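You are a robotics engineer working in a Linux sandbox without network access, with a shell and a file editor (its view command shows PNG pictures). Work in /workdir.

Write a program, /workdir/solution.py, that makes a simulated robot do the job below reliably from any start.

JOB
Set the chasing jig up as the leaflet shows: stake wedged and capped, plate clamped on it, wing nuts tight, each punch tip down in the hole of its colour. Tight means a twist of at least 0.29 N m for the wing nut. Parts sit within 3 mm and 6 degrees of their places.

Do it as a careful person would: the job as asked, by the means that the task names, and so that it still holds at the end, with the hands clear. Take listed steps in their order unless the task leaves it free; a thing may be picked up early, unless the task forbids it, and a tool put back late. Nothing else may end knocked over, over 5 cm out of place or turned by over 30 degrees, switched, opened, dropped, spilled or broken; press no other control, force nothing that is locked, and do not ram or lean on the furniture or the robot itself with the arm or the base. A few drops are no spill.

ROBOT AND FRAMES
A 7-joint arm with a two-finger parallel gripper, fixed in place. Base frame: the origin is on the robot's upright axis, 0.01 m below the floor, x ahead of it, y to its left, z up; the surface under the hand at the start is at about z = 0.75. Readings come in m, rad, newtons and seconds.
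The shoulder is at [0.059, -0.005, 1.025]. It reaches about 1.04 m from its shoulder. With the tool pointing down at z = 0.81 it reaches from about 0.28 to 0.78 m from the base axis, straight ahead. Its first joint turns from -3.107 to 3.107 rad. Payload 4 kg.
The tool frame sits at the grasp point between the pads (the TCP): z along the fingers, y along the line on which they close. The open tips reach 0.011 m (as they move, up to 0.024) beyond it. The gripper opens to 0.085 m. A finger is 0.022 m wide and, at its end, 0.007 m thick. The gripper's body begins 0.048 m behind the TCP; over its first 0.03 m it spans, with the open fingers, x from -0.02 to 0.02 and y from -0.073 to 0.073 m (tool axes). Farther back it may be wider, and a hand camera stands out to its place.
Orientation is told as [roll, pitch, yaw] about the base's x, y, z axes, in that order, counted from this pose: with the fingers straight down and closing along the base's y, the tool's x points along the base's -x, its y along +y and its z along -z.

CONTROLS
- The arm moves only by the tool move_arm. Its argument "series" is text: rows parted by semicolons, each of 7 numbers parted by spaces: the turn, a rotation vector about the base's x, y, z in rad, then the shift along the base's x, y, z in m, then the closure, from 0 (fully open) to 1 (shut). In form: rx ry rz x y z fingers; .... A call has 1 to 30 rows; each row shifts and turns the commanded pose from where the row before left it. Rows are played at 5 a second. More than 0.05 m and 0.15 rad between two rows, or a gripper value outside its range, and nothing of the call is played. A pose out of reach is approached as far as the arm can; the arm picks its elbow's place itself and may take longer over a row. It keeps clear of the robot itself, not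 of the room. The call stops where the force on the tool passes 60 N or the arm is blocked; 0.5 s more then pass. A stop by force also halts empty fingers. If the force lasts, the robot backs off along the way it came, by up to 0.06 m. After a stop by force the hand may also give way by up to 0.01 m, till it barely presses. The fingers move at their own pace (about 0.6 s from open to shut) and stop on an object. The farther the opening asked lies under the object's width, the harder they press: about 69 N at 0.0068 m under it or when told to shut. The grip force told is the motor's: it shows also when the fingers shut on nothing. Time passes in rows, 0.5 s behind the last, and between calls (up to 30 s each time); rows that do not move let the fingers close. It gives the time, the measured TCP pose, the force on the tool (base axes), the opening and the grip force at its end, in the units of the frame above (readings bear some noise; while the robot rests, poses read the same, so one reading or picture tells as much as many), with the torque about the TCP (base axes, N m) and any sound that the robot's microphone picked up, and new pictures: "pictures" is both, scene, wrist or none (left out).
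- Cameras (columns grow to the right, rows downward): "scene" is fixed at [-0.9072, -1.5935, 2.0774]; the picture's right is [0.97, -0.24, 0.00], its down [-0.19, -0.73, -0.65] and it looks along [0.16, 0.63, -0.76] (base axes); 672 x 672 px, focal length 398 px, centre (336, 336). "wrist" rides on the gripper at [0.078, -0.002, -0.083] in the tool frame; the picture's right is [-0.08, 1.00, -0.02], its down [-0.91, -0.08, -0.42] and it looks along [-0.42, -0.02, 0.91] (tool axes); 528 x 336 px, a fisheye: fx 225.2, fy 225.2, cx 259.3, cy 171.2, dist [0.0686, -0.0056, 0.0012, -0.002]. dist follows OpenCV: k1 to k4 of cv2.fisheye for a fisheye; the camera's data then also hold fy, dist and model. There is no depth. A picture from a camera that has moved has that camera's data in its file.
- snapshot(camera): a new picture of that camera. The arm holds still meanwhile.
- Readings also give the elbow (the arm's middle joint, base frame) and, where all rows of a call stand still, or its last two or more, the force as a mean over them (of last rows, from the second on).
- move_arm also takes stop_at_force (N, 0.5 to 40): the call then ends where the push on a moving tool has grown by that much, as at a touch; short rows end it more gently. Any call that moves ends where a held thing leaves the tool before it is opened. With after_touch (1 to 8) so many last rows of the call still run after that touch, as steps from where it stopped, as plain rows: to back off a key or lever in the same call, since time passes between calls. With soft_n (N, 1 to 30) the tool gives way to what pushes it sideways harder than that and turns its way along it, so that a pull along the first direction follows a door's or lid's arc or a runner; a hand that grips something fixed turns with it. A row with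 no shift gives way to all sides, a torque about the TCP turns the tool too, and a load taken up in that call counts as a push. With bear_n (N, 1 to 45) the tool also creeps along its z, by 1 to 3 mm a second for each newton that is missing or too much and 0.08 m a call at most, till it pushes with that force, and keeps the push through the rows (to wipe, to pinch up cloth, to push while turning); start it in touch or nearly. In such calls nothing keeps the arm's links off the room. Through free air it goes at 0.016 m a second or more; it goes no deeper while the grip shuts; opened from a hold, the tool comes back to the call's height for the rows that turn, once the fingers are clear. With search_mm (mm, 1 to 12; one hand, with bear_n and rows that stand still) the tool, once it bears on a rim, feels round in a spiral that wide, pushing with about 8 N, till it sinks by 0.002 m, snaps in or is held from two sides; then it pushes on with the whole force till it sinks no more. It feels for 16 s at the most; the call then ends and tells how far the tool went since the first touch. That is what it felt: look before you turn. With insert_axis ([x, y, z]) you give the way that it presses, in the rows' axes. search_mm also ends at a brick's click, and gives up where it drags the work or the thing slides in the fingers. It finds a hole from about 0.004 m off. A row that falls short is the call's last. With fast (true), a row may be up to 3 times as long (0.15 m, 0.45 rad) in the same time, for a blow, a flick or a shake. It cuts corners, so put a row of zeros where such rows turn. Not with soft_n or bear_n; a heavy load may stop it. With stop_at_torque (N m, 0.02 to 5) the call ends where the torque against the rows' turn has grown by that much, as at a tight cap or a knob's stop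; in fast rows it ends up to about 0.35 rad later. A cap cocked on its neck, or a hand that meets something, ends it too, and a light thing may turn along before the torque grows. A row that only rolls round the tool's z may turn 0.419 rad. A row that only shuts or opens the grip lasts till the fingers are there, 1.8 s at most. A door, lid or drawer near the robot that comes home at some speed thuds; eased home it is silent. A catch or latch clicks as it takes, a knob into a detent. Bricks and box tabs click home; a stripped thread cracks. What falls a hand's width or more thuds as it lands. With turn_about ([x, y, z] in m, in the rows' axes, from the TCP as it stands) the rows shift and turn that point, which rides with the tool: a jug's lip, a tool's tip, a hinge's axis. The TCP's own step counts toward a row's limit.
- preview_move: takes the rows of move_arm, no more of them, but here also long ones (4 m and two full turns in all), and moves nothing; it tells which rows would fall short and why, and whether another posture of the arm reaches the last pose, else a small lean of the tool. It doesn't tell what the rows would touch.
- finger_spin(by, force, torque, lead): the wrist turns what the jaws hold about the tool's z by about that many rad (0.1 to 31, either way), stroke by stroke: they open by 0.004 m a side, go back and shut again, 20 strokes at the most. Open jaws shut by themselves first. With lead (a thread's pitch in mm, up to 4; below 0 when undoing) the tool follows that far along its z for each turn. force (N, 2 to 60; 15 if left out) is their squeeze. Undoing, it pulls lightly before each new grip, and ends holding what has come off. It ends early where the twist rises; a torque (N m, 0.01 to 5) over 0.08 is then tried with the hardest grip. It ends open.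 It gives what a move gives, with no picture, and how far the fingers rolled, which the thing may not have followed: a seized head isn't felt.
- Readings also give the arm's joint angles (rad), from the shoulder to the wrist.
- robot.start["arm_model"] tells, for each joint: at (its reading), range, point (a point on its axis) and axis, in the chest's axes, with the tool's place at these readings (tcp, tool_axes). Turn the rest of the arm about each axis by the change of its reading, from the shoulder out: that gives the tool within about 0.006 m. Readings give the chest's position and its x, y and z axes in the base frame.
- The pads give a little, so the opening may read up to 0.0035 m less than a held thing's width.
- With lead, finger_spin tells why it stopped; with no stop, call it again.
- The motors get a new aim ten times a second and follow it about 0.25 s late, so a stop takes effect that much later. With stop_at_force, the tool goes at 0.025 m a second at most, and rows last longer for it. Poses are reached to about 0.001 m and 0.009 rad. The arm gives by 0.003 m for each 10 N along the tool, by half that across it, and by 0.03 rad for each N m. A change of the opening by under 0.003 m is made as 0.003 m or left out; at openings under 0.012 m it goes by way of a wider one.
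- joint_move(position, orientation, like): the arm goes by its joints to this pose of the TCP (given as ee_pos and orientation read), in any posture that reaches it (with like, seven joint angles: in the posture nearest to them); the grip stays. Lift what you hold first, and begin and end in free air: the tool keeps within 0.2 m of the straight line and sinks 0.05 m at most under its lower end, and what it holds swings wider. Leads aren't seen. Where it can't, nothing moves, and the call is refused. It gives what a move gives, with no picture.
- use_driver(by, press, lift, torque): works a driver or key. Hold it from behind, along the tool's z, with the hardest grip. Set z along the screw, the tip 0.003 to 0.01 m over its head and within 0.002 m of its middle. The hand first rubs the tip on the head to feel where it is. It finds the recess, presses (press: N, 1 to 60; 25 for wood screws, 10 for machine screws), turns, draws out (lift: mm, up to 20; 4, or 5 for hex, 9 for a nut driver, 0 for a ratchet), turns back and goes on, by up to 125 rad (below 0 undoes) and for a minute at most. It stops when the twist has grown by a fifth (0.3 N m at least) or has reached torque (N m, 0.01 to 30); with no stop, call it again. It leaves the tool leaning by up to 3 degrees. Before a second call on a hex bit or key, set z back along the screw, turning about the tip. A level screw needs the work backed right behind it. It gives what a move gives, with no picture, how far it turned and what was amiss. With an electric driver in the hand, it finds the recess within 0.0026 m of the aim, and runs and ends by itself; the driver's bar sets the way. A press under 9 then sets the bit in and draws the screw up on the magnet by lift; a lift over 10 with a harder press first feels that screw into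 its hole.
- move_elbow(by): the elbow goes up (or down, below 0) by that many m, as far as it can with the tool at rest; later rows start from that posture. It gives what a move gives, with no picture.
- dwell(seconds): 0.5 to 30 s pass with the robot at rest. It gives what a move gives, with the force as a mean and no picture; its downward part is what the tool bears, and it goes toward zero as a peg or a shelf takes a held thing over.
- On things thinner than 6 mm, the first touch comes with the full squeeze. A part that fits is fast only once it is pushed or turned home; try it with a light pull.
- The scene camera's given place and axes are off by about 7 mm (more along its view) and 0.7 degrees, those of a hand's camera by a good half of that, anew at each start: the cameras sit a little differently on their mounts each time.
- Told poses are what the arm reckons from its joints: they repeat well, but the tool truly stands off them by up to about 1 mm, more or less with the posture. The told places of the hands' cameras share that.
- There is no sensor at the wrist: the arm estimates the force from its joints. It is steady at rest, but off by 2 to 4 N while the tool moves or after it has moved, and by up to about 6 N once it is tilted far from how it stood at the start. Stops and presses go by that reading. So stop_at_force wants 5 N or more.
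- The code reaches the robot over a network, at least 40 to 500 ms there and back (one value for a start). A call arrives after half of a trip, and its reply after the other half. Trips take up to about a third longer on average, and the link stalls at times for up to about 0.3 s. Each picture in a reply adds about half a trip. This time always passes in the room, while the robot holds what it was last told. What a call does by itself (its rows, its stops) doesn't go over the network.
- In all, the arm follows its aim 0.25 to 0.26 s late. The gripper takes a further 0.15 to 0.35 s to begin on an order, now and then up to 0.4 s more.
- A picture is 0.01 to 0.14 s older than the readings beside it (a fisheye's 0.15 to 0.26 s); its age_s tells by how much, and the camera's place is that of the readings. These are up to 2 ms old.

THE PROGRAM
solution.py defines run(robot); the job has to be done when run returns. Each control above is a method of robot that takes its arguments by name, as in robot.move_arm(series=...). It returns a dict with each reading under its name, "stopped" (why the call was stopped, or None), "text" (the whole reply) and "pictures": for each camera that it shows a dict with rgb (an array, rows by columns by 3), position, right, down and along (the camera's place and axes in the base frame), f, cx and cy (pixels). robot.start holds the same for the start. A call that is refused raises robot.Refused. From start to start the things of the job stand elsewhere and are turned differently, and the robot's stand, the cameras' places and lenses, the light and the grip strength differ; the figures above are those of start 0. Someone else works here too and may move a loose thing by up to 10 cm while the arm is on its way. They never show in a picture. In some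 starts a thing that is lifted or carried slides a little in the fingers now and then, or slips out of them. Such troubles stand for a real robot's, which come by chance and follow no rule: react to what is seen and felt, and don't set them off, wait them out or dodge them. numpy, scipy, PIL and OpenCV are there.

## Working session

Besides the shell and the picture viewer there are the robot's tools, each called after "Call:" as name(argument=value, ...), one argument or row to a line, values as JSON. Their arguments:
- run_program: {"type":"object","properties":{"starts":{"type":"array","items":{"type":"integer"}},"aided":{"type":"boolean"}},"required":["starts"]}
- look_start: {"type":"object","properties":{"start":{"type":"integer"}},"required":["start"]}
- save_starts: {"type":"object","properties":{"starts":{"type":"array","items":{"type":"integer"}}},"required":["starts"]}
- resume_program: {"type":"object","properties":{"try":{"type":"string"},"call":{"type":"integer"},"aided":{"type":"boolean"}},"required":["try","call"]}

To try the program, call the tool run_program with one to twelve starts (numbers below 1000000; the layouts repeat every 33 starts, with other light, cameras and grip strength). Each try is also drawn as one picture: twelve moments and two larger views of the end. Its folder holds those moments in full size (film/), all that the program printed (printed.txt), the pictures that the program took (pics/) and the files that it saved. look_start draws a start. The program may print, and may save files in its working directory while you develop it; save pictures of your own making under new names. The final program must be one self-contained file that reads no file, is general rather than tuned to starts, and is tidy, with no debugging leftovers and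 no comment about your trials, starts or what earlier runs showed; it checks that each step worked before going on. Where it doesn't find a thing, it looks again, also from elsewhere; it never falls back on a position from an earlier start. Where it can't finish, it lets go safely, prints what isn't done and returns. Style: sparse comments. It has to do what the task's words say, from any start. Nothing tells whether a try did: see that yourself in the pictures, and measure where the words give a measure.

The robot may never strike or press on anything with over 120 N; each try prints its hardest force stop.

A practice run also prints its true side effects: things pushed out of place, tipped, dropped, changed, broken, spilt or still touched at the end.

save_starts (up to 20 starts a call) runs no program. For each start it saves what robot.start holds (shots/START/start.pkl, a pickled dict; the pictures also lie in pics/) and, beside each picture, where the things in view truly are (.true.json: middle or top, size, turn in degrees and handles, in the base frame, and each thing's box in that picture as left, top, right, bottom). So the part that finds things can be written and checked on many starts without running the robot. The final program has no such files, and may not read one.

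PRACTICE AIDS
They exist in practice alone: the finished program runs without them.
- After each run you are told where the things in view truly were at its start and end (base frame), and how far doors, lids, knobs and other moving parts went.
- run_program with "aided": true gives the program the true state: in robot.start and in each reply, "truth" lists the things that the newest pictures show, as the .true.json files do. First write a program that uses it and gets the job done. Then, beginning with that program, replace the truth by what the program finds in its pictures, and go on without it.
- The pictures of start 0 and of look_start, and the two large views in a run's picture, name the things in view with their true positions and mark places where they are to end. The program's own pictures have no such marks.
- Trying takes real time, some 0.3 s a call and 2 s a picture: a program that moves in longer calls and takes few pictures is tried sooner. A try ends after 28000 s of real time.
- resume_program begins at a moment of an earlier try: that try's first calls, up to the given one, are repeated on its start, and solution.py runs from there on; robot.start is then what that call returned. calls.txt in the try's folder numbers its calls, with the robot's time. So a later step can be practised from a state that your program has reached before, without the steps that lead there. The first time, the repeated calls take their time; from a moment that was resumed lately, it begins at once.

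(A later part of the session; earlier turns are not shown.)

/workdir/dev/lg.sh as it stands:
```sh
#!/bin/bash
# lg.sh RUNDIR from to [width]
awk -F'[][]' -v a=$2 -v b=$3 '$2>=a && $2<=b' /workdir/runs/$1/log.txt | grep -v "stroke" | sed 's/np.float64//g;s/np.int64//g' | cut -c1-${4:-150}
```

Call:
run_program(
  starts=[3069,3070,3071,3072,3073,3074],
  aided=true,
)

```text
start 3069: the program ran to its end; ended at 3497 s after 1185 calls; force stops 0; side effects: none; picture: runs/078_start3069/film.png
truly, at the start (base frame, m): round steel stake middle [0.741, 0.08, 0.787], turned -8.0 degrees; pale wedge middle [0.467, 0.467, 0.76], turned -87.0 degrees; leather cap middle [0.704, 0.431, 0.759], turned -22.0 degrees; fish scale plate middle [0.453, 0.256, 0.759], turned 124.0 degrees; clamp dog middle [0.585, -0.265, 0.755], turned 131.0 degrees; clamp dog middle [0.755, -0.417, 0.755], turned -31.0 degrees; clamp dog middle [0.449, -0.184, 0.755], turned 23.0 degrees; yellow banded punch middle [0.674, -0.287, 0.803], turned -173.0 degrees; green banded punch middle [0.672, -0.245, 0.803], turned 160.0 degrees; blue banded punch middle [0.675, -0.33, 0.803], turned 32.0 degrees; wing nut middle [0.433, -0.084, 0.758], turned -123.0 degrees; wing nut middle [0.566, -0.439, 0.758], turned 156.0 degrees; wing nut middle [0.531, -0.355, 0.758], turned 16.0 degrees
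truly, at the end (base frame, m): fish scale plate middle [0.552, 0.037, 0.873], turned 98.0 degrees; clamp dog middle [0.584, -0.265, 0.755], turned 130.0 degrees; clamp dog middle [0.755, -0.417, 0.755], turned -31.0 degrees; clamp dog middle [0.723, -0.059, 0.755], turned 88.0 degrees; red banded punch middle [0.528, -0.128, 0.82], turned -91.0 degrees; yellow banded punch middle [0.571, -0.126, 0.82], turned -173.0 degrees; green banded punch middle [0.706, -0.034, 0.779], turned -105.0 degrees; blue banded punch middle [0.674, -0.329, 0.802], turned 1.0 degrees; wing nut middle [0.433, -0.084, 0.758], turned -123.0 degrees; wing nut middle [0.566, -0.439, 0.758], turned 156.0 degrees; wing nut middle [0.531, -0.355, 0.758], turned 16.0 degrees; stake keeper middle [0.617, 0.322, 0.769], turned -60.0 degrees; leaflet middle [0.9, 0.197, 0.875], turned -89.0 degrees; punch stand middle [0.675, -0.267, 0.775], turned -89.0 degrees
The chasing jig is set up.

start 3070: the program ran to its end; ended at 2766 s after 1044 calls; force stops 0; side effects: cb keeper was pushed out of place; cb stake was dropped, not set down; cb dog0 was dropped, not set down; cb dog2 was dropped, not set down; cb dog1 was dropped, not set down; cb plate was dropped, not set down; picture: runs/078_start3070/film.png
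truly, at the start (base frame, m): round steel stake middle [0.479, 0.55, 0.78], turned -40.0 degrees; pale wedge middle [0.284, 0.725, 0.753], turned 74.0 degrees; leather cap middle [0.075, 0.672, 0.751], turned 110.0 degrees; fish scale plate middle [0.181, 0.516, 0.752], turned 113.0 degrees; clamp dog middle [0.521, -0.011, 0.748], turned -169.0 degrees; clamp dog middle [0.628, -0.033, 0.748], turned 28.0 degrees; clamp dog middle [0.6, 0.12, 0.748], turned -87.0 degrees; red banded punch middle [0.72, 0.108, 0.796], turned -13.0 degrees; green banded punch middle [0.697, 0.143, 0.796], turned -20.0 degrees; wing nut middle [0.862, 0.11, 0.75], turned -87.0 degrees; wing nut middle [0.553, 0.065, 0.75], turned 147.0 degrees
truly, at the end (base frame, m): pale wedge middle [0.389, 0.332, 0.792], turned 131.0 degrees; fish scale plate middle [0.403, 0.344, 0.863], turned 67.0 degrees; clamp dog middle [0.316, 0.375, 0.877], turned 161.0 degrees; clamp dog middle [0.473, 0.404, 0.877], turned 41.0 degrees; red banded punch middle [0.467, 0.194, 0.813], turned -140.0 degrees; yellow banded punch middle [0.499, 0.221, 0.813], turned 71.0 degrees; green banded punch middle [0.534, 0.249, 0.813], turned -53.0 degrees; blue banded punch middle [0.566, 0.279, 0.813], turned -2.0 degrees; wing nut middle [0.702, 0.26, 0.75], turned -48.0 degrees; wing nut middle [0.862, 0.11, 0.75], turned -87.0 degrees; wing nut middle [0.553, 0.065, 0.75], turned 147.0 degrees; punch stand middle [0.691, 0.163, 0.768], turned -56.0 degrees; leaflet middle [0.638, 0.632, 0.884], turned -42.0 degrees
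The chasing jig is set up.

start 3071: the program ran to its end; ended at 2831 s after 1240 calls; force stops 0; side effects: cb dog2 was dropped, not set down; cb dog1 was dropped, not set down; cb dog0 was dropped, not set down; picture: runs/078_start3071/film.png
truly, at the start (base frame, m): round steel stake middle [0.74, 0.512, 0.771], turned -143.0 degrees; pale wedge middle [0.407, 0.619, 0.743], turned -53.0 degrees; leather cap middle [0.621, 0.495, 0.742], turned -31.0 degrees; fish scale plate middle [0.386, 0.42, 0.742], turned -163.0 degrees; clamp dog middle [0.328, 0.125, 0.738], turned -61.0 degrees; clamp dog middle [0.72, -0.015, 0.738], turned 45.0 degrees; clamp dog middle [0.412, -0.055, 0.738], turned -162.0 degrees; red banded punch middle [0.556, -0.128, 0.786], turned 15.0 degrees; yellow banded punch middle [0.602, -0.199, 0.786], turned -47.0 degrees; green banded punch middle [0.579, -0.163, 0.786], turned -105.0 degrees; blue banded punch middle [0.533, -0.092, 0.786], turned -106.0 degrees; wing nut middle [0.576, -0.303, 0.741], turned -147.0 degrees; wing nut middle [0.501, -0.223, 0.741], turned 107.0 degrees
truly, at the end (base frame, m): round steel stake middle [0.495, 0.161, 0.802], turned -83.0 degrees; pale wedge middle [0.477, 0.159, 0.788], turned -82.0 degrees; leather cap middle [0.665, 0.318, 0.761], turned -93.0 degrees; fish scale plate middle [0.386, 0.42, 0.742], turned -163.0 degrees; clamp dog middle [0.437, 0.235, 0.868], turned 128.0 degrees; clamp dog middle [0.586, 0.173, 0.868], turned 8.0 degrees; clamp dog middle [0.459, 0.075, 0.868], turned -113.0 degrees; red banded punch middle [0.466, -0.001, 0.804], turned 173.0 degrees; yellow banded punch middle [0.51, 0.005, 0.804], turned 113.0 degrees;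 green banded punch middle [0.554, 0.011, 0.804], turned -67.0 degrees; blue banded punch middle [0.597, 0.017, 0.804], turned -145.0 degrees; wing nut middle [0.437, 0.236, 0.889], turned -157.0 degrees; wing nut middle [0.588, 0.174, 0.889], turned -171.0 degrees; wing nut middle [0.459, 0.074, 0.889], turned 8.0 degrees; stake keeper middle [0.621, 0.362, 0.753], turned -38.0 degrees; punch stand middle [0.566, -0.148, 0.758], turned -56.0 degrees
The chasing jig is set up.

start 3072: the program ran to its end; ended at 4944 s after 1704 calls; force stops 0; side effects: cb nut1 on the floor; cb dog1 was dropped, not set down; cb red was dropped, not set down; cb dog0 was dropped, not set down; cb dog2 was dropped, not set down; cb plate was dropped, not set down; picture: runs/078_start3072/film.png
truly, at the start (base frame, m): round steel stake middle [0.29, 0.79, 0.773], turned -105.0 degrees; pale wedge middle [-0.003, 0.619, 0.744], turned -30.0 degrees; leather cap middle [-0.045, 0.682, 0.743], turned -77.0 degrees; fish scale plate middle [0.093, 0.487, 0.743], turned 122.0 degrees; clamp dog middle [0.556, 0.093, 0.739], turned -113.0 degrees; clamp dog middle [0.632, 0.329, 0.739], turned -33.0 degrees; clamp dog middle [0.54, -0.017, 0.739], turned 21.0 degrees; red banded punch middle [0.623, 0.184, 0.79], turned -175.0 degrees; yellow banded punch middle [0.558, 0.248, 0.79], turned 27.0 degrees; green banded punch middle [0.525, 0.279, 0.79], turned -68.0 degrees; blue banded punch middle [0.59, 0.216, 0.79], turned 40.0 degrees; wing nut middle [0.333, 0.107, 0.742], turned 140.0 degrees; wing nut middle [0.694, 0.229, 0.742], turned -6.0 degrees; wing nut middle [0.645, -0.005, 0.742], turned -118.0 degrees; punch stand middle [0.574, 0.232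, 0.76], turned -44.0 degrees
truly, at the end (base frame, m): pale wedge middle [0.287, 0.362, 0.786], turned 136.0 degrees; leather cap middle [0.301, 0.378, 0.849], turned -44.0 degrees; fish scale plate middle [0.198, 0.521, 0.759], turned 115.0 degrees; clamp dog middle [0.204, 0.401, 0.879], turned 166.0 degrees; clamp dog middle [0.37, 0.447, 0.879], turned 46.0 degrees; clamp dog middle [0.328, 0.279, 0.879], turned -73.0 degrees; red banded punch middle [0.384, 0.219, 0.809], turned 166.0 degrees; yellow banded punch middle [0.417, 0.252, 0.809], turned 91.0 degrees; green banded punch middle [0.451, 0.288, 0.809], turned -74.0 degrees; blue banded punch middle [0.59, 0.212, 0.79], turned 135.0 degrees; wing nut middle [0.372, 0.448, 0.902], turned 46.0 degrees; wing nut middle [0.645, -0.005, 0.742], turned -118.0 degrees; punch stand middle [0.572, 0.227, 0.76], turned -45.0 degrees; leaflet middle [0.551, 0.621, 0.859], turned -37.0 degrees; stake keeper middle [0.272, 0.627, 0.754], turned -43.0 degrees
The chasing jig is set up.

start 3073: the program ran to its end; ended at 2987 s after 1183 calls; force stops 0; side effects: cb plate was dropped, not set down; cb dog2 was dropped, not set down; cb yellow was dropped, not set down; cb stake was dropped, not set down; cb red was dropped, not set down; picture: runs/078_start3073/film.png
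truly, at the start (base frame, m): round steel stake middle [0.642, 0.143, 0.778], turned 40.0 degrees; pale wedge middle [0.564, 0.533, 0.751], turned 111.0 degrees; leather cap middle [0.713, 0.476, 0.75], turned 64.0 degrees; fish scale plate middle [0.392, 0.344, 0.75], turned -87.0 degrees; clamp dog middle [0.391, -0.248, 0.746], turned -92.0 degrees; clamp dog middle [0.444, -0.419, 0.746], turned 107.0 degrees; clamp dog middle [0.429, -0.324, 0.746], turned -168.0 degrees; red banded punch middle [0.486, -0.24, 0.794], turned 153.0 degrees; yellow banded punch middle [0.485, -0.197, 0.794], turned -121.0 degrees; green banded punch middle [0.484, -0.111, 0.794], turned -101.0 degrees; blue banded punch middle [0.485, -0.154, 0.794], turned -74.0 degrees; wing nut middle [0.351, -0.173, 0.749], turned -106.0 degrees; wing nut middle [0.579, -0.271, 0.749], turned -178.0 degrees
truly, at the end (base frame, m): pale wedge middle [0.547, 0.493, 0.747], turned -73.0 degrees; fish scale plate middle [0.462, 0.123, 0.863], turned -75.0 degrees; clamp dog middle [0.556, 0.127, 0.877], turned 3.0 degrees; clamp dog middle [0.441, -0.44, 0.746], turned 108.0 degrees; clamp dog middle [0.46, 0.032, 0.769], turned -110.0 degrees; red banded punch middle [0.418, -0.039, 0.812], turned -27.0 degrees; yellow banded punch middle [0.463, -0.036, 0.812], turned -109.0 degrees; green banded punch middle [0.508, -0.035, 0.812], turned 3.0 degrees; blue banded punch middle [0.553, -0.033, 0.812], turned -27.0 degrees; wing nut middle [0.351, -0.173, 0.749], turned -106.0 degrees; wing nut middle [0.579, -0.089, 0.749], turned 122.0 degrees; wing nut middle [0.579, -0.271, 0.749], turned -178.0 degrees; stake keeper middle [0.596, 0.322, 0.76], turned -123.0 degrees
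The chasing jig is set up.

start 3074: the program ran to its end; ended at 3564 s after 1392 calls; force stops 0; side effects: cb pad on the floor; cb blue was dropped, not set down; cb dog2 was dropped, not set down; cb dog1 was dropped, not set down; picture: runs/078_start3074/film.png
truly, at the start (base frame, m): round steel stake middle [0.671, 0.032, 0.787], turned -174.0 degrees; pale wedge middle [0.545, 0.389, 0.758], turned 12.0 degrees; leather cap middle [0.474, 0.321, 0.757], turned 59.0 degrees; fish scale plate middle [0.685, 0.311, 0.757], turned 123.0 degrees; clamp dog middle [0.352, -0.507, 0.752], turned -13.0 degrees; clamp dog middle [0.239, -0.485, 0.752], turned -17.0 degrees; clamp dog middle [0.554, -0.373, 0.752], turned 75.0 degrees; red banded punch middle [0.423, -0.325, 0.803], turned 160.0 degrees; yellow banded punch middle [0.416, -0.37, 0.803], turned -105.0 degrees; green banded punch middle [0.409, -0.414, 0.803], turned 89.0 degrees; blue banded punch middle [0.431, -0.281, 0.803], turned 100.0 degrees; wing nut middle [0.179, -0.401, 0.756], turned 170.0 degrees; wing nut middle [0.35, -0.246, 0.756], turned -91.0 degrees; wing nut middle [0.312, -0.317, 0.756], turned 52.0 degrees; punch stand middle [0.42, -0.348, 0.774], turned -99.0 degrees
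truly, at the end (base frame, m): round steel stake middle [0.448, -0.041, 0.82], turned -104.0 degrees; pale wedge middle [0.429, -0.036, 0.799], turned 76.0 degrees; leather cap middle [0.506, 0.936, 0.017], turned -26.0 degrees; fish scale plate middle [0.624, 0.295, 0.757], turned 121.0 degrees; clamp dog middle [0.421, 0.053, 0.89], turned 106.0 degrees; clamp dog middle [0.379, -0.112, 0.89], turned -134.0 degrees; clamp dog middle [0.543, -0.065, 0.89], turned -14.0 degrees; red banded punch middle [0.355, -0.189, 0.822], turned 106.0 degrees; yellow banded punch middle [0.4, -0.201, 0.822], turned -74.0 degrees; green banded punch middle [0.446, -0.213, 0.822], turned -149.0 degrees; blue banded punch middle [0.491, -0.224, 0.822], turned 136.0 degrees; wing nut middle [0.179, -0.401, 0.756], turned 170.0 degrees; punch stand middle [0.417, -0.348, 0.774], turned -101.0 degrees; leaflet middle [0.796, -0.135, 0.89], turned -105.0 degrees; stake keeper middle [0.57, 0.13, 0.768], turned -78.0 degrees
The chasing jig is set up.
```

```bash
cd /workdir; for d in runs/078_*; do echo "## $d"; grep -E "INJECT|FAILED" $d/log.txt | cut -c1-230 | awk '/INJECT/{printf "%s %s %s; ",$1,$3,$NF} /FAILED/{print ""; print $0}'; echo; done
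```

```text
## runs/078_start3069
[62] stake 0.74; [174] wedge 0.08; [232] cap 0.42; [276] plate 0.09; [348] dog 0.96; 
[573] FAILED dog the dog can't be taken where it lies [([0.001, -0.297, 0.005], 0), ([0.165, -0.456, 0.005], 0), ([0.142, -0.09, 0.022], 129)]
[587] punch 0.51; [655] punch 0.69; [798] punch 0.96; 
[1009] FAILED punch the punch has moved [([0.131, -0.071, 0.029], 90)]
[1023] punch 0.25; 
[1183] FAILED punch no punch was found [([-0.05, -0.158, 0.07], 0), ([-0.007, -0.158, 0.07], 5), ([0.131, -0.071, 0.029], 90), ([0.088, -0.365, 0.052], 9)]

## runs/078_start3070
[61] stake 0.66; [274] wedge 0.17; [331] cap 0.65; [375] plate 0.27; [433] dog 0.55; [480] dog 0.54; [536] dog 0.94; 
[643] FAILED dog the dog is not where it was [([-0.046, 0.08, 0.133], 0), ([0.027, -0.078, 0.027], 180), ([0.092, 0.0, 0.133], 0)]
[659] punch 0.69; [740] punch 0.92; [805] punch 0.19; [875] punch 0.05; 
[1042] FAILED punch no punch was found [([-0.049, -0.155, 0.069], 1), ([-0.007, -0.156, 0.069], 0), ([0.038, -0.157, 0.069], 1), ([0.082, -0.155, 0.069], 4)]

## runs/078_start3071
[54] stake 0.26; [117] wedge 0.03; [185] cap 0.99; 
[486] FAILED cap the cap could not be taken the right way [([0.19, 0.133, 0.027], 90)]
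[520] dog 0.96; [585] dog 0.5; [635] dog 0.18; [712] wing 0.17; [791] wing 0.62; [900] wing 0.17; [947] punch 0.62; [995] punch 0.58; [1048] punch 0.83; [1095] punch 0.15; 
## runs/078_start3072
[58] stake 0.98; [147] wedge 0.71; [242] cap 0.82; [326] plate 0.92; 
[490] FAILED lay_plate there is no place to look from [([0.033, 0.175, 0.025], 15)]
[506] dog 0.67; [553] dog 0.88; [651] dog 0.9; [739] wing 0.52; [993] wing 0.29; 
[1321] FAILED start_nut the wing nut is not where it was [([0.102, -0.0, 0.168], 0), ([-0.032, -0.512, 0.008], 90)]
[1336] punch 0.63; [1384] punch 0.25; [1442] punch 0.1; [1698] punch 0.26; 
[1701] FAILED punch the punch is not where it was [([-0.054, -0.169, 0.075], 0), ([-0.007, -0.169, 0.075], 2), ([0.042, -0.169, 0.075], 0), ([0.085, -0.321, 0.056], 5)]

## runs/078_start3073
[57] stake 0.73; [217] wedge 0.76; 
[438] FAILED feed_wedge the wedge is not where it was [([-0.05, 0.227, 0.019], 96)]
[453] cap 0.32; [497] plate 0.75; [550] dog 0.01; [623] dog 0.87; 
[880] FAILED dog the dog is not where it was [([0.095, -0.0, 0.137], 0), ([-0.047, -0.559, 0.006], 0), ([-0.006, -0.09, 0.029], 0)]
[896] punch 0.88; [958] punch 0.24; [1055] punch 0.72; [1126] punch 0.19; 
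## runs/078_start3074
[56] stake 0.23; [146] wedge 0.89; [318] cap 0.99; 
[522] FAILED cap the cap is not where it was [([-0.184, 0.962, -0.731], 180)]
[537] dog 0.75; [602] dog 0.01; [663] dog 0.92; [743] wing 0.71; 
[964] FAILED start_nut the wing nut is not where it was [([-0.172, -0.414, 0.008], 90)]
[980] punch 0.89; [1059] punch 0.67; [1170] punch 0.01; [1246] punch 0.97; 
```

```bash
cd /workdir && dev/lg.sh 078_start3070 860 960 170 | cut -c1-170; echo; dev/lg.sh 078_start3072 1440 1704 150 | grep -v "stock" | head -60
```

```text
[860] confirm punch 0.91 [-0.1 -1.1  0. ] | err [-0.6  1.2 -0.2] yaw 3.6 tilt 1 gre
[860] ===== 20 rack punch 4 t 2152.6 cpu 709
[863] punch 0.98 [-0.43 -1.   -0.38  1.  ] | err [-0.2  0.2 -0.1] yaw 25.3 tilt 1 blu
[863] plan punch 0.21
[868] hover punch 0.94 [0.2 0.1 0. ] | err [-0.1  0.3 -0.1] yaw 24.7 tilt 1 blu
[870] gripped punch 1.2 37.8 lean 0
[875] INJECT punch 0.05
[875] TROUBLE injected
[876] DROPPED punch at [0.661  0.2187 0.137 ] from [0.6569 0.2162]
[876] TROUBLE the punch is not where it was
[883]   propped 0.44 rest 86/-21 17 True False | err [ 49.9  16.9 -45.5] yaw 4.5 tilt 1 gre
[883]   propped 0.52 rest 87/-14 17 True False | err [ 49.6  16.8 -45.9] yaw 3.6 tilt 1 gre
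[883]   propped 0.42 rest 107/-20 11 True False | err [ 57.8  73.6 -38.8] yaw 8.5 tilt 1 gre
[883]   propped 0.69 rest 88/-21 42 True False | err [ 36.6 -94.9  -2.8] yaw -44.3 tilt 10 blu
[885]   propped 0.46 rest 63/5 12 True False | err [ 51.   14.8 -35.5] yaw 8.8 tilt 1 gre
[885]   propped 0.67 rest 97/1 11 True False | err [ 84.2 -78.8 -28.8] yaw 43.7 tilt 10 blu
[885]   propped 0.52 rest 86/8 15 True False | err [ 49.2  16.7 -46.7] yaw 3.1 tilt 1 gre
[885]   propped 0.57 rest 90/1 17 True False | err [ 54.   75.  -46.8] yaw 4.1 tilt 1 gre
[902] stock [('keeper', (1.22)), ('punch stand', (1.21)), ('punch', None), ('punch', None), ('punch', None), ('punch', (3)), ('wing nut', (1.02)), ('wing nut', (0.89)), (
[904] punch 0.12 [-0.41 -1.   -0.4   1.  ] | err [1.2 1.5 0.9] yaw 44.9 tilt 10 blu
[921] stock [('keeper', (1.21)), ('punch stand', (1.19)), ('punch', None), ('punch', None), ('punch', None), ('punch', (3)), ('wing nut', (0.99)), ('wing nut', (0.86)), (
[921] TROUBLE the punch is not where it was
[938] stock [('punch stand', (1.22)), ('punch', None), ('punch', None), ('punch', None), ('punch', (3)), ('keeper', (1.19)), ('wing nut', (1.01)), ('wing nut', (0.87)), (
[940] punch 0.56 [-0.35 -1.   -0.47  0.99] | err [-0.4 -1.6  0.9] yaw 43.8 tilt 10 blu
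[940] plan punch 0.2
[944] hover punch 0.53 [ 0.6 -2.3  0. ] | err [ 0.2 -3.9  0.9] yaw 43.4 tilt 10 blu
[947] gripped punch 1.2 37.3 lean 1
[955] reseat punch 0.98 1.09 [ -0.1   1.2 -13.4] [ 0.3 -1.1  0. ] | err [ 1.1 -3.1  0.8] yaw 44.3 tilt 8 blu gap 1.2
[955] jig shift [ 0.3 -0.1  0. ] 0.83
[959] pressed 2.3 [ 1.2 -2.7  2.3] [-1.  -5.7  7.8]

[1442] INJECT punch 0.1
[1442] TROUBLE injected
[1443] DROPPED punch at [0.5292 0.2835 0.1462] from [0.5245 0.2795]
[1443] TROUBLE the punch is not where it was
[1452]   propped 0.52 rest 105/-1 -9 False False | err [-19.5 100.1 -46.4] yaw 38.1 tilt 9 gre
[1452]   propped 0.4 rest 87/-11 16 True False | err [ 28.6  -1.6 -51.2] yaw -30.3 tilt 0 red
[1456]   propped 0.37 rest 69/-17 14 True False | err [ -1.1 -31.1 -41.9] yaw -44.5 tilt 2 yel
[1456]   propped 0.54 rest 105/-1 -14 False False | err [-21.  101.6 -51.2] yaw 38.0 tilt 9 gre
[1456]   propped 0.51 rest 88/-18 17 True False | err [ 20.9  -9.5 -51. ] yaw -30.2 tilt 0 red
[1489] TROUBLE no punch was found
[1509] band look None
[1511] punch 0.32 [-0.51  0.72  0.95 -0.71] | err [ 1.5 -0.   0.1] yaw -44.8 tilt 9 gre
[1530] TROUBLE the punch is not where it was
[1535] punch 0.28 [-0.72  0.51  1.   -0.5 ] | err [-0.8  1.7  0.1] yaw 44.9 tilt 9 gre
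[1557] TROUBLE the punch is not where it was
[1559] punch 0.77 [-0.63  0.62  0.98 -0.61] | err [-1.1 -0.9  0.2] yaw 44.8 tilt 9 gre
[1559] plan punch 0.11
[1563] hover punch 0.71 [ 1.7 -0.2 -0. ] | err [ 0.6 -1.1  0.2] yaw -44.2 tilt 9 gre
[1565] gripped punch 0.9 94.4 lean 0
[1573] reseat punch 1.17 1.18 [ -0.6   0.3 -11.8] [ 0.3 -2.2 -0. ] | err [ 1. -0. -0.] yaw -44.2 tilt 8 gre gap 0.9
[1573] jig shift [-0.   0.2  0. ] 0.84
[1577] pressed 5.8 [ 1.6 -0.   5.8] [ 0.7 -0.8 -1.6]
[1579] searched 0.8 [ 6.4 -0.2  0.8] [-3.9 -0.6  3.7]
[1582] confirm punch 0.97 [-0.1  0.7  0. ] | err [-0.7 -0.8 -0.6] yaw -30.2 tilt 0 gre
[1582] ===== 20 rack punch 4 t 4496.7 cpu 1144
[1586] punch 0.54 [-0.13 -1.   -0.54  0.99] | err [-1.1 -0.8  0.2] yaw -1.0 tilt 9 blu
[1590] REFUSED 30 [ 0.81  0.57 -0.23  1.35  0.05  1.39 -1.33] [ 1.47  0.19 -0.46  1.99  0.52  0.98 -1.69]
[1592] REFUSED 20 [ 0.81  0.57 -0.23  1.35  0.05  1.39 -1.33] [ 1.47  0.19 -0.46  1.99  0.52  0.98 -1.69]
[1594] REFUSED 10 [ 0.81  0.57 -0.23  1.35  0.05  1.39 -1.33] [ 1.47  0.19 -0.46  1.99  0.52  0.98 -1.69]
[1611] TROUBLE the punch is not where it was
[1627] TROUBLE no punch was found
[1644] TROUBLE no punch was found
[1679] TROUBLE no punch was found
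[1681] punch 0.71 [-0.03 -0.98 -0.62  0.98] | err [-3.7 -0.2  0.2] yaw 0.5 tilt 9 blu
[1681] plan punch 0.13
[1685] hover punch 0.2 [ 0.3 -1.3 -0. ] | err [-3.4 -1.5  0.2] yaw 0.6 tilt 9 blu
[1685] TROUBLE the punch has moved
[1688] punch 0.68 [ 0. -0. -0.  0.] | err [ 0.6 -3.3  0.2] yaw 0.8 tilt 9 blu
[1688] plan punch 0.2
[1691] hover punch 0.81 [ 1.5 -1.4  0. ] | err [ 2.1 -4.7  0.2] yaw 1.3 tilt 9 blu
[1693] gripped punch 0.9 94.9 lean 0
[1698] INJECT punch 0.26
[1698] TROUBLE injected
[1699] DROPPED punch at [0.5966 0.2082 0.1949] from [0.5925 0.2089]
[1699] TROUBLE the punch is not where it was
[1701] FAILED punch the punch is not where it was [([-0.054, -0.169, 0.075], 0), ([-0.007, -0.169, 0.075], 2), ([0.042, -0.169, 0.075], 0), ([0.085, -
[1701] ===== 21 check the clamped plate t 4937.7 cpu 1313
[1701] ===== end t 4937.7
[1704] END stake 
[1704] END wedge | err [-0.5 -1.3  4.7] yaw -0.2 tilt 177 
[1704] END cap | err [-0.4 -2.8 -4.5] yaw 44.8 tilt 14 
[1704] END dog | err [ 0.3 -0.1 -0.5] yaw -0.2 tilt 0 
[1704] END dog | err [-0.4 -1.3 -0.5] yaw -0.2 tilt 180 
[1704] END dog | err [-0.2 -0.1 -0.5] yaw -1.2 tilt 0 
[1704] END wing nut | err [-0.6 -0.1 -0.8] yaw -1.1 tilt 0 
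[1704] END punch | err [-0.1 -0.1 -0.6] yaw 44.8 tilt 0 red
[1704] END punch | err [ 0.1  1.1 -0.6] yaw 44.8 tilt 2 yel
[1704] END punch | err [-0.7 -0.8 -0.6] yaw -30.2 tilt 0 gre
```

```bash
cd /workdir && cat dev/lands.py dev/show.py; python3 dev/lands.py 55 2>&1 | tail -50
```

```text
import re,glob,sys,numpy as np
seen=set()
for d in sorted(glob.glob('/workdir/runs/*')):
    if int(d.split('/')[-1][:3])<int(sys.argv[1]): continue
    try: L=open(d+'/log.txt').read().splitlines(); T={int(l.split()[0]):l for l in open(d+'/trace.txt') if l[0].isdigit()}
    except: continue
    for i,l in enumerate(L):
        m=re.search(r'\[(\d+)\] DROPPED (.*) at \[(.*)\] from \[(.*)\]',l)
        if not m: continue
        n=int(m.group(1)); at=np.array(m.group(3).split(),float); fr=np.array(m.group(4).split(),float); rest='?'; new=None; lev=''
        for x in L[i+1:]:
            r=re.search(r'(slant|sighted).* rest (\S+) ?(-?\d+)?',x)
            if r: rest=r.group(2); lev=r.group(3) or lev
            if 'gripped' in x and 'TROUBLE' not in x:
                k=int(x[1:x.index(']')]); new=np.array(eval(re.search(r'ee_pos=(\[.*?\])',T[k]).group(1))); break
            if '=====' in x: break
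        print(d[14:].replace('_start',' '),m.group(2).ljust(8),'h %.2f went %.2f'%(at[2],np.linalg.norm(at[:2]-fr)),'->',rest,'lev',lev,'LOST' if new is None else 'off %.2f'%np.linalg.norm(new[:2]-at[:2]))
# usage: show.py RUN cols zoom [view numbers...]
exec(open('/workdir/dev/util.py').read())
r=rundir(sys.argv[1]); fs=[f'{r}/v{int(n):04d}.pkl' for n in sys.argv[4:]] or sorted(glob.glob(r+'/v*.pkl'))
V=[loadview(f) for f in fs]; sheet([overlay(v,[],float(sys.argv[3])) for v in V],int(sys.argv[2]),labels=[v.n for v in V])
078 3070 punch    h 0.16 went 0.17 -> 90/0 lev 0 off 0.12
078 3070 punch    h 0.17 went 0.01 -> ? lev  off 0.01
078 3070 punch    h 0.14 went 0.00 -> ? lev  off 0.01
078 3071 stake    h 0.15 went 0.00 -> 0/0 lev 0 off 0.00
078 3071 wedge    h 0.07 went 0.01 -> 0/0 lev 0 off 0.04
078 3071 cap      h 0.16 went 0.35 -> 0/0 lev 0 LOST
078 3071 dog      h 0.19 went 0.24 -> 0/0 lev 23 off 0.03
078 3071 dog      h 0.19 went 0.06 -> 0/0 lev 0 off 0.03
078 3071 dog      h 0.15 went 0.00 -> 0/0 lev 0 off 0.00
078 3071 wing nut h 0.16 went 0.01 -> 90/0 lev 0 off 0.15
078 3071 wing nut h 0.05 went 0.09 -> 90/17 lev 0 off 0.03
078 3071 wing nut h 0.15 went 0.00 -> 0/0 lev 0 off 0.00
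078 3071 punch    h 0.18 went 0.08 -> 90/0 lev 0 off 0.09
078 3071 punch    h 0.18 went 0.09 -> 90/0 lev 50 off 0.10
078 3071 punch    h 0.15 went 0.14 -> 90/0 lev 0 off 0.13
078 3071 punch    h 0.15 went 0.01 -> ? lev  off 0.01
078 3072 stake    h 0.17 went 0.38 -> 75/-9 lev 24 off 0.10
078 3072 wedge    h 0.21 went 0.22 -> 1/0 lev 13 off 0.05
078 3072 cap      h 0.16 went 0.32 -> 0/0 lev 0 off 0.04
078 3072 plate    h 0.23 went 0.21 -> ? lev  LOST
078 3072 dog      h 0.21 went 0.14 -> 0/0 lev 0 off 0.04
078 3072 dog      h 0.21 went 0.36 -> 0/0 lev 25 off 0.10
078 3072 dog      h 0.21 went 0.35 -> 0/0 lev 0 off 0.07
078 3072 wing nut h 0.06 went 0.06 -> 90/-17 lev 0 off 0.03
078 3072 wing nut h 0.21 went 0.00 -> 180/0 lev 25 LOST
078 3072 punch    h 0.18 went 0.11 -> 90/0 lev 0 off 0.08
078 3072 punch    h 0.16 went 0.01 -> 90/0 lev 54 off 0.10
078 3072 punch    h 0.15 went 0.01 -> ? lev  off 0.01
078 3072 punch    h 0.19 went 0.00 -> ? lev  LOST
078 3073 stake    h 0.25 went 0.11 -> 76/8 lev -1 off 0.48
078 3073 wedge    h 0.23 went 0.26 -> 90/90 lev 23 off 0.11
078 3073 cap      h 0.17 went 0.05 -> 0/0 lev 0 off 0.02
078 3073 plate    h 0.19 went 0.16 -> 0/0 lev 0 off 0.17
078 3073 dog      h 0.04 went 0.00 -> 0/0 lev 0 off 0.00
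078 3073 dog      h 0.20 went 0.41 -> 90/90 lev 0 LOST
078 3073 punch    h 0.18 went 0.29 -> 90/0 lev 0 off 0.09
078 3073 punch    h 0.17 went 0.00 -> ? lev  off 0.01
078 3073 punch    h 0.15 went 0.13 -> 90/0 lev 0 off 0.02
078 3073 punch    h 0.14 went 0.01 -> ? lev  off 0.01
078 3074 stake    h 0.15 went 0.00 -> 73/0 lev 0 off 0.08
078 3074 wedge    h 0.24 went 0.34 -> 90/90 lev 24 off 0.05
078 3074 cap      h 0.18 went 0.35 -> ? lev  LOST
078 3074 dog      h 0.21 went 0.18 -> 90/90 lev 0 off 0.04
078 3074 dog      h 0.07 went 0.00 -> 0/0 lev 0 off 0.00
078 3074 dog      h 0.21 went 0.30 -> 0/0 lev 0 off 0.16
078 3074 wing nut h 0.08 went 0.14 -> 90/17 lev 0 off 0.11
078 3074 punch    h 0.16 went 0.13 -> 90/0 lev 0 off 0.06
078 3074 punch    h 0.20 went 0.10 -> 90/0 lev 0 off 0.13
078 3074 punch    h 0.14 went 0.01 -> ? lev  off 0.01
078 3074 punch    h 0.16 went 0.11 -> 90/0 lev 0 off 0.25
```

```bash
cd /workdir && python3 dev/lands.py 30 2>&1 | grep -v "^078"; for r in 055 056 057 058 059 060 061 062 063 064 065; do echo -n "$r: $(ls -d runs/${r}_* | wc -l) tries, inject=$(grep -l INJECT runs/${r}_*/log.txt 2>/dev/null | wc -l); "; done
```

```text
036 39 dog      h 0.03 went 0.00 -> 0/0 lev 0 off 0.00
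036 39 wing nut h 0.06 went 0.11 -> 90/1 lev 0 off 0.33
039 100 wing nut h 0.07 went 0.03 -> 90/0 lev 0 off 0.58
039 103 wing nut h 0.05 went 0.08 -> 121/0 lev 0 off 0.04
039 109 wing nut h 0.06 went 0.12 -> 90/18 lev 0 off 0.05
039 109 wing nut h 0.04 went 0.01 -> 0/0 lev 0 off 0.01
048 122 wedge    h 0.20 went 0.39 -> 0/0 lev 25 off 0.02
048 125 wing nut h 0.09 went 0.03 -> 0/0 lev 0 off 0.04
048 127 wing nut h 0.06 went 0.06 -> 90/1 lev 0 off 0.16
050 133 dog      h 0.18 went 0.00 -> 0/0 lev 0 off 0.01
050 136 wing nut h 0.05 went 0.02 -> 90/1 lev 0 off 0.25
050 137 dog      h 0.17 went 0.00 -> 0/0 lev 0 off 0.01
050 138 dog      h 0.03 went 0.00 -> 0/0 lev 0 off 0.00
050 138 wing nut h 0.04 went 0.01 -> 0/0 lev 0 off 0.04
050 141 wing nut h 0.05 went 0.18 -> 90/1 lev 0 off 0.14
050 143 wing nut h 0.03 went 0.12 -> 121/0 lev 0 off 0.04
054 145 wing nut h 0.04 went 0.11 -> 90/-16 lev 0 off 0.04
054 146 plate    h 0.18 went 0.01 -> 0/0 lev 0 off 0.10
054 152 dog      h 0.16 went 0.00 -> 0/0 lev 0 off 0.01
056 152 dog      h 0.05 went 0.01 -> 0/0 lev 0 off 0.02
057 152 dog      h 0.03 went 0.01 -> 90/90 lev 0 off 0.01
059 3000 dog      h 0.02 went 0.00 -> 0/0 lev 0 off 0.01
059 3000 punch    h 0.15 went 0.19 -> 90/0 lev 126 off 0.11
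059 3003 wing nut h 0.05 went 0.03 -> 0/0 lev 0 off 0.02
059 3005 wing nut h 0.14 went 0.31 -> 90/16 lev 0 off 0.08
059 3005 wing nut h 0.06 went 0.01 -> 0/0 lev 0 off 0.06
059 3006 stake    h 0.09 went 0.00 -> 0/0 lev 0 off 0.00
059 3007 wing nut h 0.08 went 0.01 -> 0/0 lev 0 off 0.07
059 3008 wing nut h 0.05 went 0.07 -> 90/-16 lev 0 off 0.06
059 3008 wing nut h 0.02 went 0.01 -> 90/-16 lev 0 off 0.00
059 3008 wing nut h 0.18 went 0.05 -> 0/0 lev 24 LOST
061 3014 plate    h 0.18 went 0.01 -> 0/0 lev 0 off 0.10
061 3016 wing nut h 0.02 went 0.01 -> 90/-1 lev 0 off 0.17
061 3019 wing nut h 0.20 went 0.44 -> 90/17 lev 0 off 0.12
063 3022 wing nut h 0.03 went 0.22 -> 0/0 lev 0 off 0.01
063 3024 wing nut h 0.05 went 0.01 -> 90/16 lev 0 off 0.03
063 3026 punch    h 0.19 went 0.04 -> 90/0 lev 0 off 0.17
063 3030 stake    h 0.15 went 0.00 -> 77/81 lev -1 off 0.06
063 3030 wing nut h 0.06 went 0.01 -> 90/-18 lev 0 off 0.05
063 3031 stake    h 0.15 went 0.00 -> 76/90 lev 0 off 0.05
063 3031 stake    h 0.07 went 0.04 -> 0/0 lev 0 off 0.01
063 3031 wedge    h 0.02 went 0.00 -> 0/0 lev 0 off 0.04
064 3037 wing nut h 0.18 went 0.56 -> 90/1 lev 0 off 0.57
064 3040 stake    h 0.21 went 0.02 -> 0/0 lev 0 off 0.01
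064 3040 dog      h 0.02 went 0.00 -> 0/0 lev 0 off 0.00
064 3040 wing nut h 0.36 went 0.10 -> 90/-17 lev 131 LOST
065 3047 plate    h 0.18 went 0.01 -> 0/0 lev 0 off 0.11
065 3047 dog      h 0.03 went 0.00 -> 0/0 lev 0 off 0.00
065 3047 punch    h 0.10 went 0.00 -> ? lev  off 0.00
065 3055 wing nut h 0.06 went 0.01 -> 90/-15 lev 0 off 0.07
055: 1 tries, inject=0; 056: 1 tries, inject=0; 057: 1 tries, inject=0; 058: 1 tries, inject=0; 059: 11 tries, inject=0; 060: 1 tries, inject=0; 061: 11 tries, inject=0; 062: 1 tries, inject=0; 063: 11 tries, inject=0; 064: 12 tries, inject=0; 065: 12 tries, inject=0; 
```

```bash
cd /workdir; grep -h -B1 "SLID" runs/0[3-6]*/log.txt | grep reseat | sed 's/np.float64//g' | awk '{print}' | cut -c1-140 | tail -50
```

```text
[727] reseat punch 1.0 1.26 [ -0.2  -3.4 -11.5] [-0.4  4.5  0. ] | err [ 0.2  0.5 14.9] yaw 15.3 tilt 1 red gap 0.3
[754] reseat punch 0.96 1.34 [ -0.5  -1.9 -13.3] [-0.4  2.1  0. ] | err [ 1.1  0.3 14.5] yaw 15.2 tilt 1 red gap 0.3
[781] reseat punch 1.04 1.23 [ -0.4  -3.2 -14.8] [-0.2  3.2  0. ] | err [ 0.6  1.6 18.5] yaw 30.1 tilt 1 red gap 0.3
[802] reseat punch 1.08 1.39 [ -0.2  -2.9 -13. ] [ 0.   3.5 -0. ] | err [-0.5  0.5 19.2] yaw 30.2 tilt 1 red gap 0.3
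[810] reseat punch 0.7 1.17 [ -1.   -4.7 -11.9] [-0.4  5.7  0. ] | err [ 0.7  3.3 19.4] yaw 29.6 tilt 1 red gap 0.3
[838] reseat punch 1.02 1.27 [ -0.8  -3.3 -13.4] [-0.4  3.8  0. ] | err [ 0.6  0.9 17.9] yaw 29.5 tilt 1 red gap 0.3
[865] reseat punch 1.06 1.32 [ -0.8  -3.2 -13.8] [-0.4  3.5  0. ] | err [ 0.6  0.9 18. ] yaw 29.5 tilt 1 red gap 0.3
[893] reseat punch 1.03 1.24 [ -1.   -3.1 -11.8] [-0.5  3.8 -0. ] | err [ 0.7  1.4 17.5] yaw 30.5 tilt 0 red gap 0.3
[921] reseat punch 1.06 1.27 [ -0.8  -2.9 -11.4] [-0.4  3.4  0. ] | err [ 0.4  0.9 17.2] yaw 29.6 tilt 1 red gap 0.3
[949] reseat punch 0.99 1.28 [ -0.8  -5.1 -14.9] [-0.3  6.6  0. ] | err [ 1.1  1.4 17.3] yaw 30.3 tilt 1 red gap 0.3
[968] reseat punch 0.37 0.8 [  0.2   8.  -10.5] [  0.1 -12.3   0. ] | err [ -0.1 -12.4  14.5] yaw 29.6 tilt 18 red gap 0.3
[975] reseat punch 0.24 0.97 [ -0.4   5.4 -15.7] [-0.3 -8.9  0.1] | err [-0.1 -9.3 17.2] yaw 30.7 tilt 5 red gap 0.3
[113] reseat cap 0.95 1.8 [ 0.  -0.4 -4.7] [ 0.  -1.5  0. ] | err [ 0.3 -0.4  4. ] yaw -31.0 tilt 1  gap 0.0
[194] reseat dog 1.36 1.68 [ 0.  -0.2 -3.1] [-0.   2.2 -0. ] | err [0.4 0.1 2.5] yaw -0.6 tilt 3  gap 0.2
[312] reseat wing nut 1.21 1.6 [-1.5  0.9 -2.9] [-0.   5.1 -0. ] | err [ 1.  -0.6 -0.9] yaw 1.0 tilt 21  gap 0.0
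[121] reseat cap 1.1 1.69 [ 0.  -0.4 -7.3] [-0.  -1.5  0. ] | err [-0.   0.5  5.4] yaw 30.8 tilt 1  gap 0.1
[224] reseat dog 0.93 1.63 [-0.1  0.5 -4.2] [ 0.  -1.5  0. ] | err [-0.4 -1.2  4.9] yaw -0.1 tilt 1  gap 0.2
[59] reseat stake 0.81 1.29 [-1.1 -1.9 -4.3] [-0.  -2.4 -0. ] | err [0.2 2.6 5.2] yaw -0.6 tilt 2  gap 0.0
[61] reseat stake 1.15 1.51 [-0.4  0.8 -4.2] [-0.   5.4 -0.1] | err [-0.7  0.8  2.6] yaw 6.3 tilt 1  gap -0.1
[69] reseat stake 1.18 1.6 [ 2.1 -2.  -3.1] [ 0.  -4.1  0. ] | err [-1.8  2.1  2. ] yaw 5.8 tilt 8  gap -0.1
[438] reseat wing nut 0.77 1.44 [ 0.1  0.3 -2.8] [-0.   0.3 -0. ] | err [-0.4 -0.7  3.1] yaw 0.8 tilt 0  gap 0.1
[194] reseat dog 1.29 1.7 [-0.3 -0.3 -1.2] [-0.   3.  -0.1] | err [0.9 0.3 2.2] yaw -0.9 tilt 3  gap 0.4
[463] reseat wing nut 0.56 1.33 [ 0.1 -0.1 -4.3] [-0.  -0.9  0. ] | err [-1.1  0.4  4. ] yaw 0.5 tilt 0  gap 0.4
[315] reseat wing nut 0.89 1.17 [ 0.9 -0.6  2.2] [ -0.  -13.1   0.1] | err [-0.2  0.2  0.9] yaw 0.9 tilt 90  gap 0.9
[102] reseat wedge 1.3 1.69 [-0.2 -0.3 -3.7] [-0.   2.5 -0.2] | err [1.1 0.3 2.4] yaw -0.1 tilt 3  gap 0.2
[272] reseat wing nut 0.3 0.68 [ 0.2  3.7 -3.1] [-0.   8.7  0. ] | err [-0.7 -8.5 -0. ] yaw 1.0 tilt 17  gap 0.1
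[90] reseat wedge 1.36 1.73 [-0.7 -0.2 -5.3] [ 0.  -5.3 -0.1]  gap 0.1
[126] reseat cap 0.9 1.86 [ 0.5  0.4 -3.8] [-0.   2.8 -0. ]  gap -0.4
[432] reseat wing nut 0.82 1.16 [-0.   0.1 -2. ] [-0.  -0.3  0. ]  gap 0.0
[95] reseat wedge 1.2 1.7 [-0.2 -0.  -3.6] [ 0.  -4.1  0. ]  gap 0.0
[62] reseat stake 1.03 1.41 [-0.3  0.1 -3. ] [-0.  -0.1  0. ]  gap 0.0
[205] reseat dog 1.39 1.76 [-0.   0.2 -2.3] [0.  2.1 0. ]  gap 0.5
[63] reseat stake 0.97 1.41 [-0.2 -0.4 -4. ] [-0.   0.2 -0. ]  gap -0.3
[54] reseat stake 0.68 0.98 [ 1.1 -1.2  1.6] [ 0.1  3.8 -0.1]  gap 0.2
[241] reseat dog 1.05 1.52 [ 0.2  0.1 -2.8] [-0.   4.7  0.1]  gap 0.1
[706] reseat punch 1.02 1.35 [ -0.1  -0.4 -21.7] [-0.1  0.   0. ]  gap 0.3
[584] reseat dog 0.94 1.43 [ 0.1  1.1 -2. ] [ 0.   4.1 -0.1]  gap 0.1
[57] reseat stake 0.99 1.79 [ 0.9  0.1 -5.1] [0.  0.4 0. ]  gap 0.0
[122] reseat wedge 1.49 1.82 [ 0.1 -0.1 -4. ] [-0.  -3.7  0.2]  gap 0.0
[80] reseat wedge 1.43 1.71 [ 0.1 -0.8 -3.8] [ 0.  -3.   0.4]  gap -0.2
[828] reseat punch 1.03 1.38 [ 2.7 -0.   1.7] [-0.1  4.7  0. ]  gap 1.2
[336] reseat dog 0.56 1.45 [-0.1 -0.1 -5.3] [-0.  -2.8  0. ]  gap 0.1
[203] reseat dog 1.31 1.61 [-0.4 -0.  -2.9] [-0.   1.4 -0. ]  gap 0.0
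[108] reseat wedge 1.39 1.73 [ 0.2 -0.4 -6.2] [ 0.  -0.9  0.2]  gap 0.1
[203] reseat dog 1.22 1.6 [ 0.2 -0.1 -2.2] [0.  2.3 0. ]  gap -0.3
[127] reseat wedge 1.4 1.61 [-0.2 -0.3 -3.5] [ 0.1 -3.4  0.1]  gap 0.0
[734] reseat punch 0.78 1.14 [-0.   1.6  0.3] [ 0.2 -2.1 -0. ]  gap 0.8
[345] reseat wing nut 0.89 1.2 [ 0.8 -1.7 -2.6] [-0.  -9.4  0.1]  gap 0.4
[847] reseat punch 1.03 1.6 [  0.8  -0.3 -20.7] [ 0.  -0.4  0. ]  gap 0.3
[253] reseat dog 1.28 1.62 [-0.4  0.4 -3.1] [-0.   2.4  0. ]  gap 0.1
```

```bash
cd /workdir && dev/lg.sh 078_start3074 725 964 150 | grep -v "stock" | head -60; dev/lg.sh 078_start3072 975 1100 150 | grep -v "stock" | head -50
```

```text
[727] sighted wing nut 0.04 0.87 rest 90/-17 0 | err [ 0.4 -0.8 -0.7] yaw -0.2 tilt 90 
[729]   alike [('rest 90/0', (0.85)), ('rest 90/16', (0.72)), ('rest 90/-17', (0.67))]
[729]   slant rest 90/0 | err [ 1.  -0.1 -0.7] yaw 2.4 tilt 90 
[729] plan wing nut inf
[729]   detour laid 4.81
[733] hover wing nut 0.82 [-0.5  0.3 -0. ] | err [ 0.6  0.2 -0.7] yaw -1.0 tilt 90 
[735] gripped wing nut 0.4 48.4 lean 0
[736] ref [-0.3 -0.4 -0. ] | err [ 1.2  0.4 -0.6] yaw 3.1 tilt 90 
[743] INJECT wing nut 0.71
[743] TROUBLE injected
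[744] DROPPED wing nut at [ 0.3176 -0.3741  0.0751] from [ 0.3611 -0.2457]
[744] TROUBLE the wing nut is not where it was
[747] sighted wing nut 0.16 0.67 rest 121/0 53 | err [ 46.5 -84.5  52.4] yaw -24.3 tilt 90 
[752] sighted wing nut 0.04 0.82 rest 90/-17 0 | err [-1.  -0.2  0.3] yaw 5.8 tilt 90 
[760]   propped 0.87 rest 89/-17 0 True True | err [0.1 0.  0.3] yaw 1.2 tilt 90 
[760]   propped 0.87 rest 89/-17 0 True True | err [0.2 0.  0.3] yaw 1.3 tilt 90 
[760]   propped 0.87 rest 89/-17 0 True True | err [ 0.2 -0.   0.2] yaw 1.4 tilt 90 
[760]   propped 0.87 rest 89/-17 0 True True | err [0.1 0.  0.3] yaw 1.3 tilt 90 
[760]   propped 0.87 rest 90/-17 0 True True | err [0.1 0.1 0.3] yaw 1.1 tilt 90 
[760] sighted wing nut 0.04 0.87 rest 90/-17 0 | err [0.1 0.  0.3] yaw 1.4 tilt 90 
[762] sighted wing nut 0.04 0.8 rest 90/-17 0 | err [-0.6 -0.4  0.3] yaw 3.2 tilt 90 
[766]   propped 0.82 rest 91/-17 0 True True | err [-0.2 -0.1  0.5] yaw 1.1 tilt 90 
[766]   propped 0.82 rest 91/-17 0 True True | err [-0.2 -0.1  0.5] yaw 1.1 tilt 90 
[766]   propped 0.82 rest 90/-17 0 True True | err [-0.3 -0.1  0.6] yaw 1.0 tilt 90 
[766]   propped 0.82 rest 91/-16 0 True True | err [-0.  -0.1  0.3] yaw 1.0 tilt 90 
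[766]   propped 0.82 rest 91/-17 0 True True | err [-0.2 -0.1  0.5] yaw 1.0 tilt 90 
[766] sighted wing nut 0.04 0.72 rest 90/-16 0 | err [ 0.1 -1.4  0.3] yaw 8.6 tilt 90 
[766]   alike [('rest 90/-17', (0.81)), ('rest 90/-2', (0.68)), ('rest 121/0', (0.43))]
[766]   slant rest 90/-17 | err [-0.1 -0.   0.3] yaw 1.0 tilt 90 
[766] plan wing nut inf
[773] dragged wing nut 0.5 [ -80. -139.    0.] lean 12 [0.1 1.6 9.9]
[777] sighted wing nut 0.16 0.69 rest 90/-17 53 | err [92.  57.8 53.2] yaw -0.5 tilt 90 
[785]   propped 0.25 rest 87/-44 65 False True | err [82.8 49.9 72.2] yaw 14.3 tilt 90 
[785]   propped 0.33 rest 85/-23 50 True False | err [122.2  45.8  51.9] yaw 30.5 tilt 90 
[785]   propped 0.29 rest 110/-8 48 True False | err [122.2  46.7  47.8] yaw 30.7 tilt 90 
[787] sighted wing nut 0.04 0.96 rest 90/17 0 | err [-0.2  0.1  0.3] yaw -1.4 tilt 90 
[789] sighted wing nut 0.04 0.96 rest 121/0 0 | err [ 0.8 -0.6 -0.5] yaw -2.1 tilt 90 
[791]   alike [('rest 90/17', (0.95)), ('rest 90/1', (0.83)), ('rest 121/0', (0.69))]
[791]   slant rest 90/17 | err [-0.1 -0.   0.3] yaw -0.1 tilt 90 
[791] plan wing nut inf
[791]   detour righted 7.3
[791]   detour laid 1.22
[794] hover wing nut 0.76 [-1.7  0.7 -0. ] | err [-1.8  0.7  0.3] yaw -1.0 tilt 90 
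[797] touch -2.1 [ 0.7 -0.4  0.8]
[798] gripped wing nut 1.2 48.8 lean 0
[799] ref [0.5 0.3 0. ] | err [ 0.6 -0.4  1.4] yaw 1.0 tilt 90 
[807] reseat wing nut 1.52 1.47 [-0.3  0.3  0.4] [ 0.   0.8 -0. ] | err [ 0.6 -0.3  1.4] yaw 1.0 tilt 90  gap 1.2
[809] set down 1.3
[813] sighted wing nut 0.04 1.06 rest 90/17 0 | err [-0.3 -0.5  0.3] yaw -0.8 tilt 90 
[817]   alike [('rest 90/16', (0.89)), ('rest 90/0', (0.74)), ('rest 90/-16', (0.62))]
[817]   slant rest 90/16 | err [-0.2 -0.3  0.3] yaw -0.7 tilt 90 
[817] plan wing nut inf
[817]   detour righted 7.38
[821] hover wing nut 0.84 [-1.1 -0.2  0. ] | err [-1.3 -0.6  0.3] yaw 3.1 tilt 90 
[825] touch -2.2 [1.  0.5 2. ]
[826] gripped wing nut 1.1 48.6 lean 10
[827] ref [ 0.9  0.1 -0.1] | err [ 0.2 -0.5  1.7] yaw 0.5 tilt 90 
[835] reseat wing nut 1.4 1.4 [-0.2 -0.2 -1.2] [ 0.   0.1 -0. ] | err [0.4 0.8 0.5] yaw 2.5 tilt 24  gap 1.1
[836] set down -3.1
[842] TROUBLE the wing nut is not where it was
[977] sighted wing nut 0.04 0.95 rest 0/0 0 | err [-0.4  0.3  0.1] yaw -0.6 tilt 0 
[979]   alike [('rest 0/0', (1.03)), ('rest 90/1', (0.52)), ('rest 90/15', (0.45))]
[979]   slant rest 0/0 | err [-0.4  0.3  0.2] yaw -0.8 tilt 0 
[979] plan wing nut 0.03
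[984] hover wing nut 1.15 [0.1 0.3 0. ] | err [-0.3  0.6  0.2] yaw -1.2 tilt 0 
[987] gripped wing nut 0.1 94.3 lean 0
[988] ref [-0.4  0.1 -0. ] | err [-0.2  0.9  0.2] yaw -1.4 tilt 0 
[993] INJECT wing nut 0.29
[993] TROUBLE injected
[994] DROPPED wing nut at [ 0.5851 -0.0363  0.2132] from [ 0.5847 -0.0325]
[994] TROUBLE the wing nut is not where it was
[1025] TROUBLE the wing nut is not where it was
[1078]   propped 0.33 rest 139/133 -7 False False | err [  61.3    2.2 -158.7] yaw -1.1 tilt 0 
[1078]   propped 0.24 rest 70/18 15 True False | err [  37.1    7.  -142.5] yaw 38.4 tilt 0 
[1078]   propped 0.23 rest 72/-71 14 True False | err [  43.3    7.8 -136.3] yaw -5.0 tilt 0 
[1078]   propped 0.2 rest 97/-37 14 True False | err [  35.4   15.4 -139.7] yaw 2.5 tilt 0 
[1078] TROUBLE the wing nut is not where it was
[1081] sighted wing nut 0.16 0.58 rest 90/-17 120 | err [-63.3 -50.3 -40.9] yaw 42.9 tilt 0 
[1095]   propped 0.45 rest 148/156 2 True False | err [  62.4    0.8 -152.9] yaw -18.1 tilt 0 
[1095]   propped 0.65 rest 75/3 -12 False False | err [ 158.6  -98.8 -170.1] yaw -43.4 tilt 0 
[1095]   propped 0.65 rest 111/-26 6 True False | err [ 152.2 -106.9 -149.7] yaw 36.4 tilt 0 
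[1095]   propped 0.62 rest 99/18 -14 False False | err [ 151.9  -91.8 -173.5] yaw 43.9 tilt 0 
[1099]   propped 0.6 rest 156/98 -12 False False | err [-215.7  457.2   -4.1] yaw -9.9 tilt 90 
[1099]   propped 0.65 rest 154/68 -8 False False | err [-116.9  363.4   -0.1] yaw -5.9 tilt 90 
[1099]   propped 0.62 rest 91/10 -17 False True | err [-119.8  357.   -17.1] yaw 28.5 tilt 90 
[1099]   propped 0.64 rest 86/36 -12 False False | err [-114.   356.9   -7.3] yaw -22.4 tilt 90 
```

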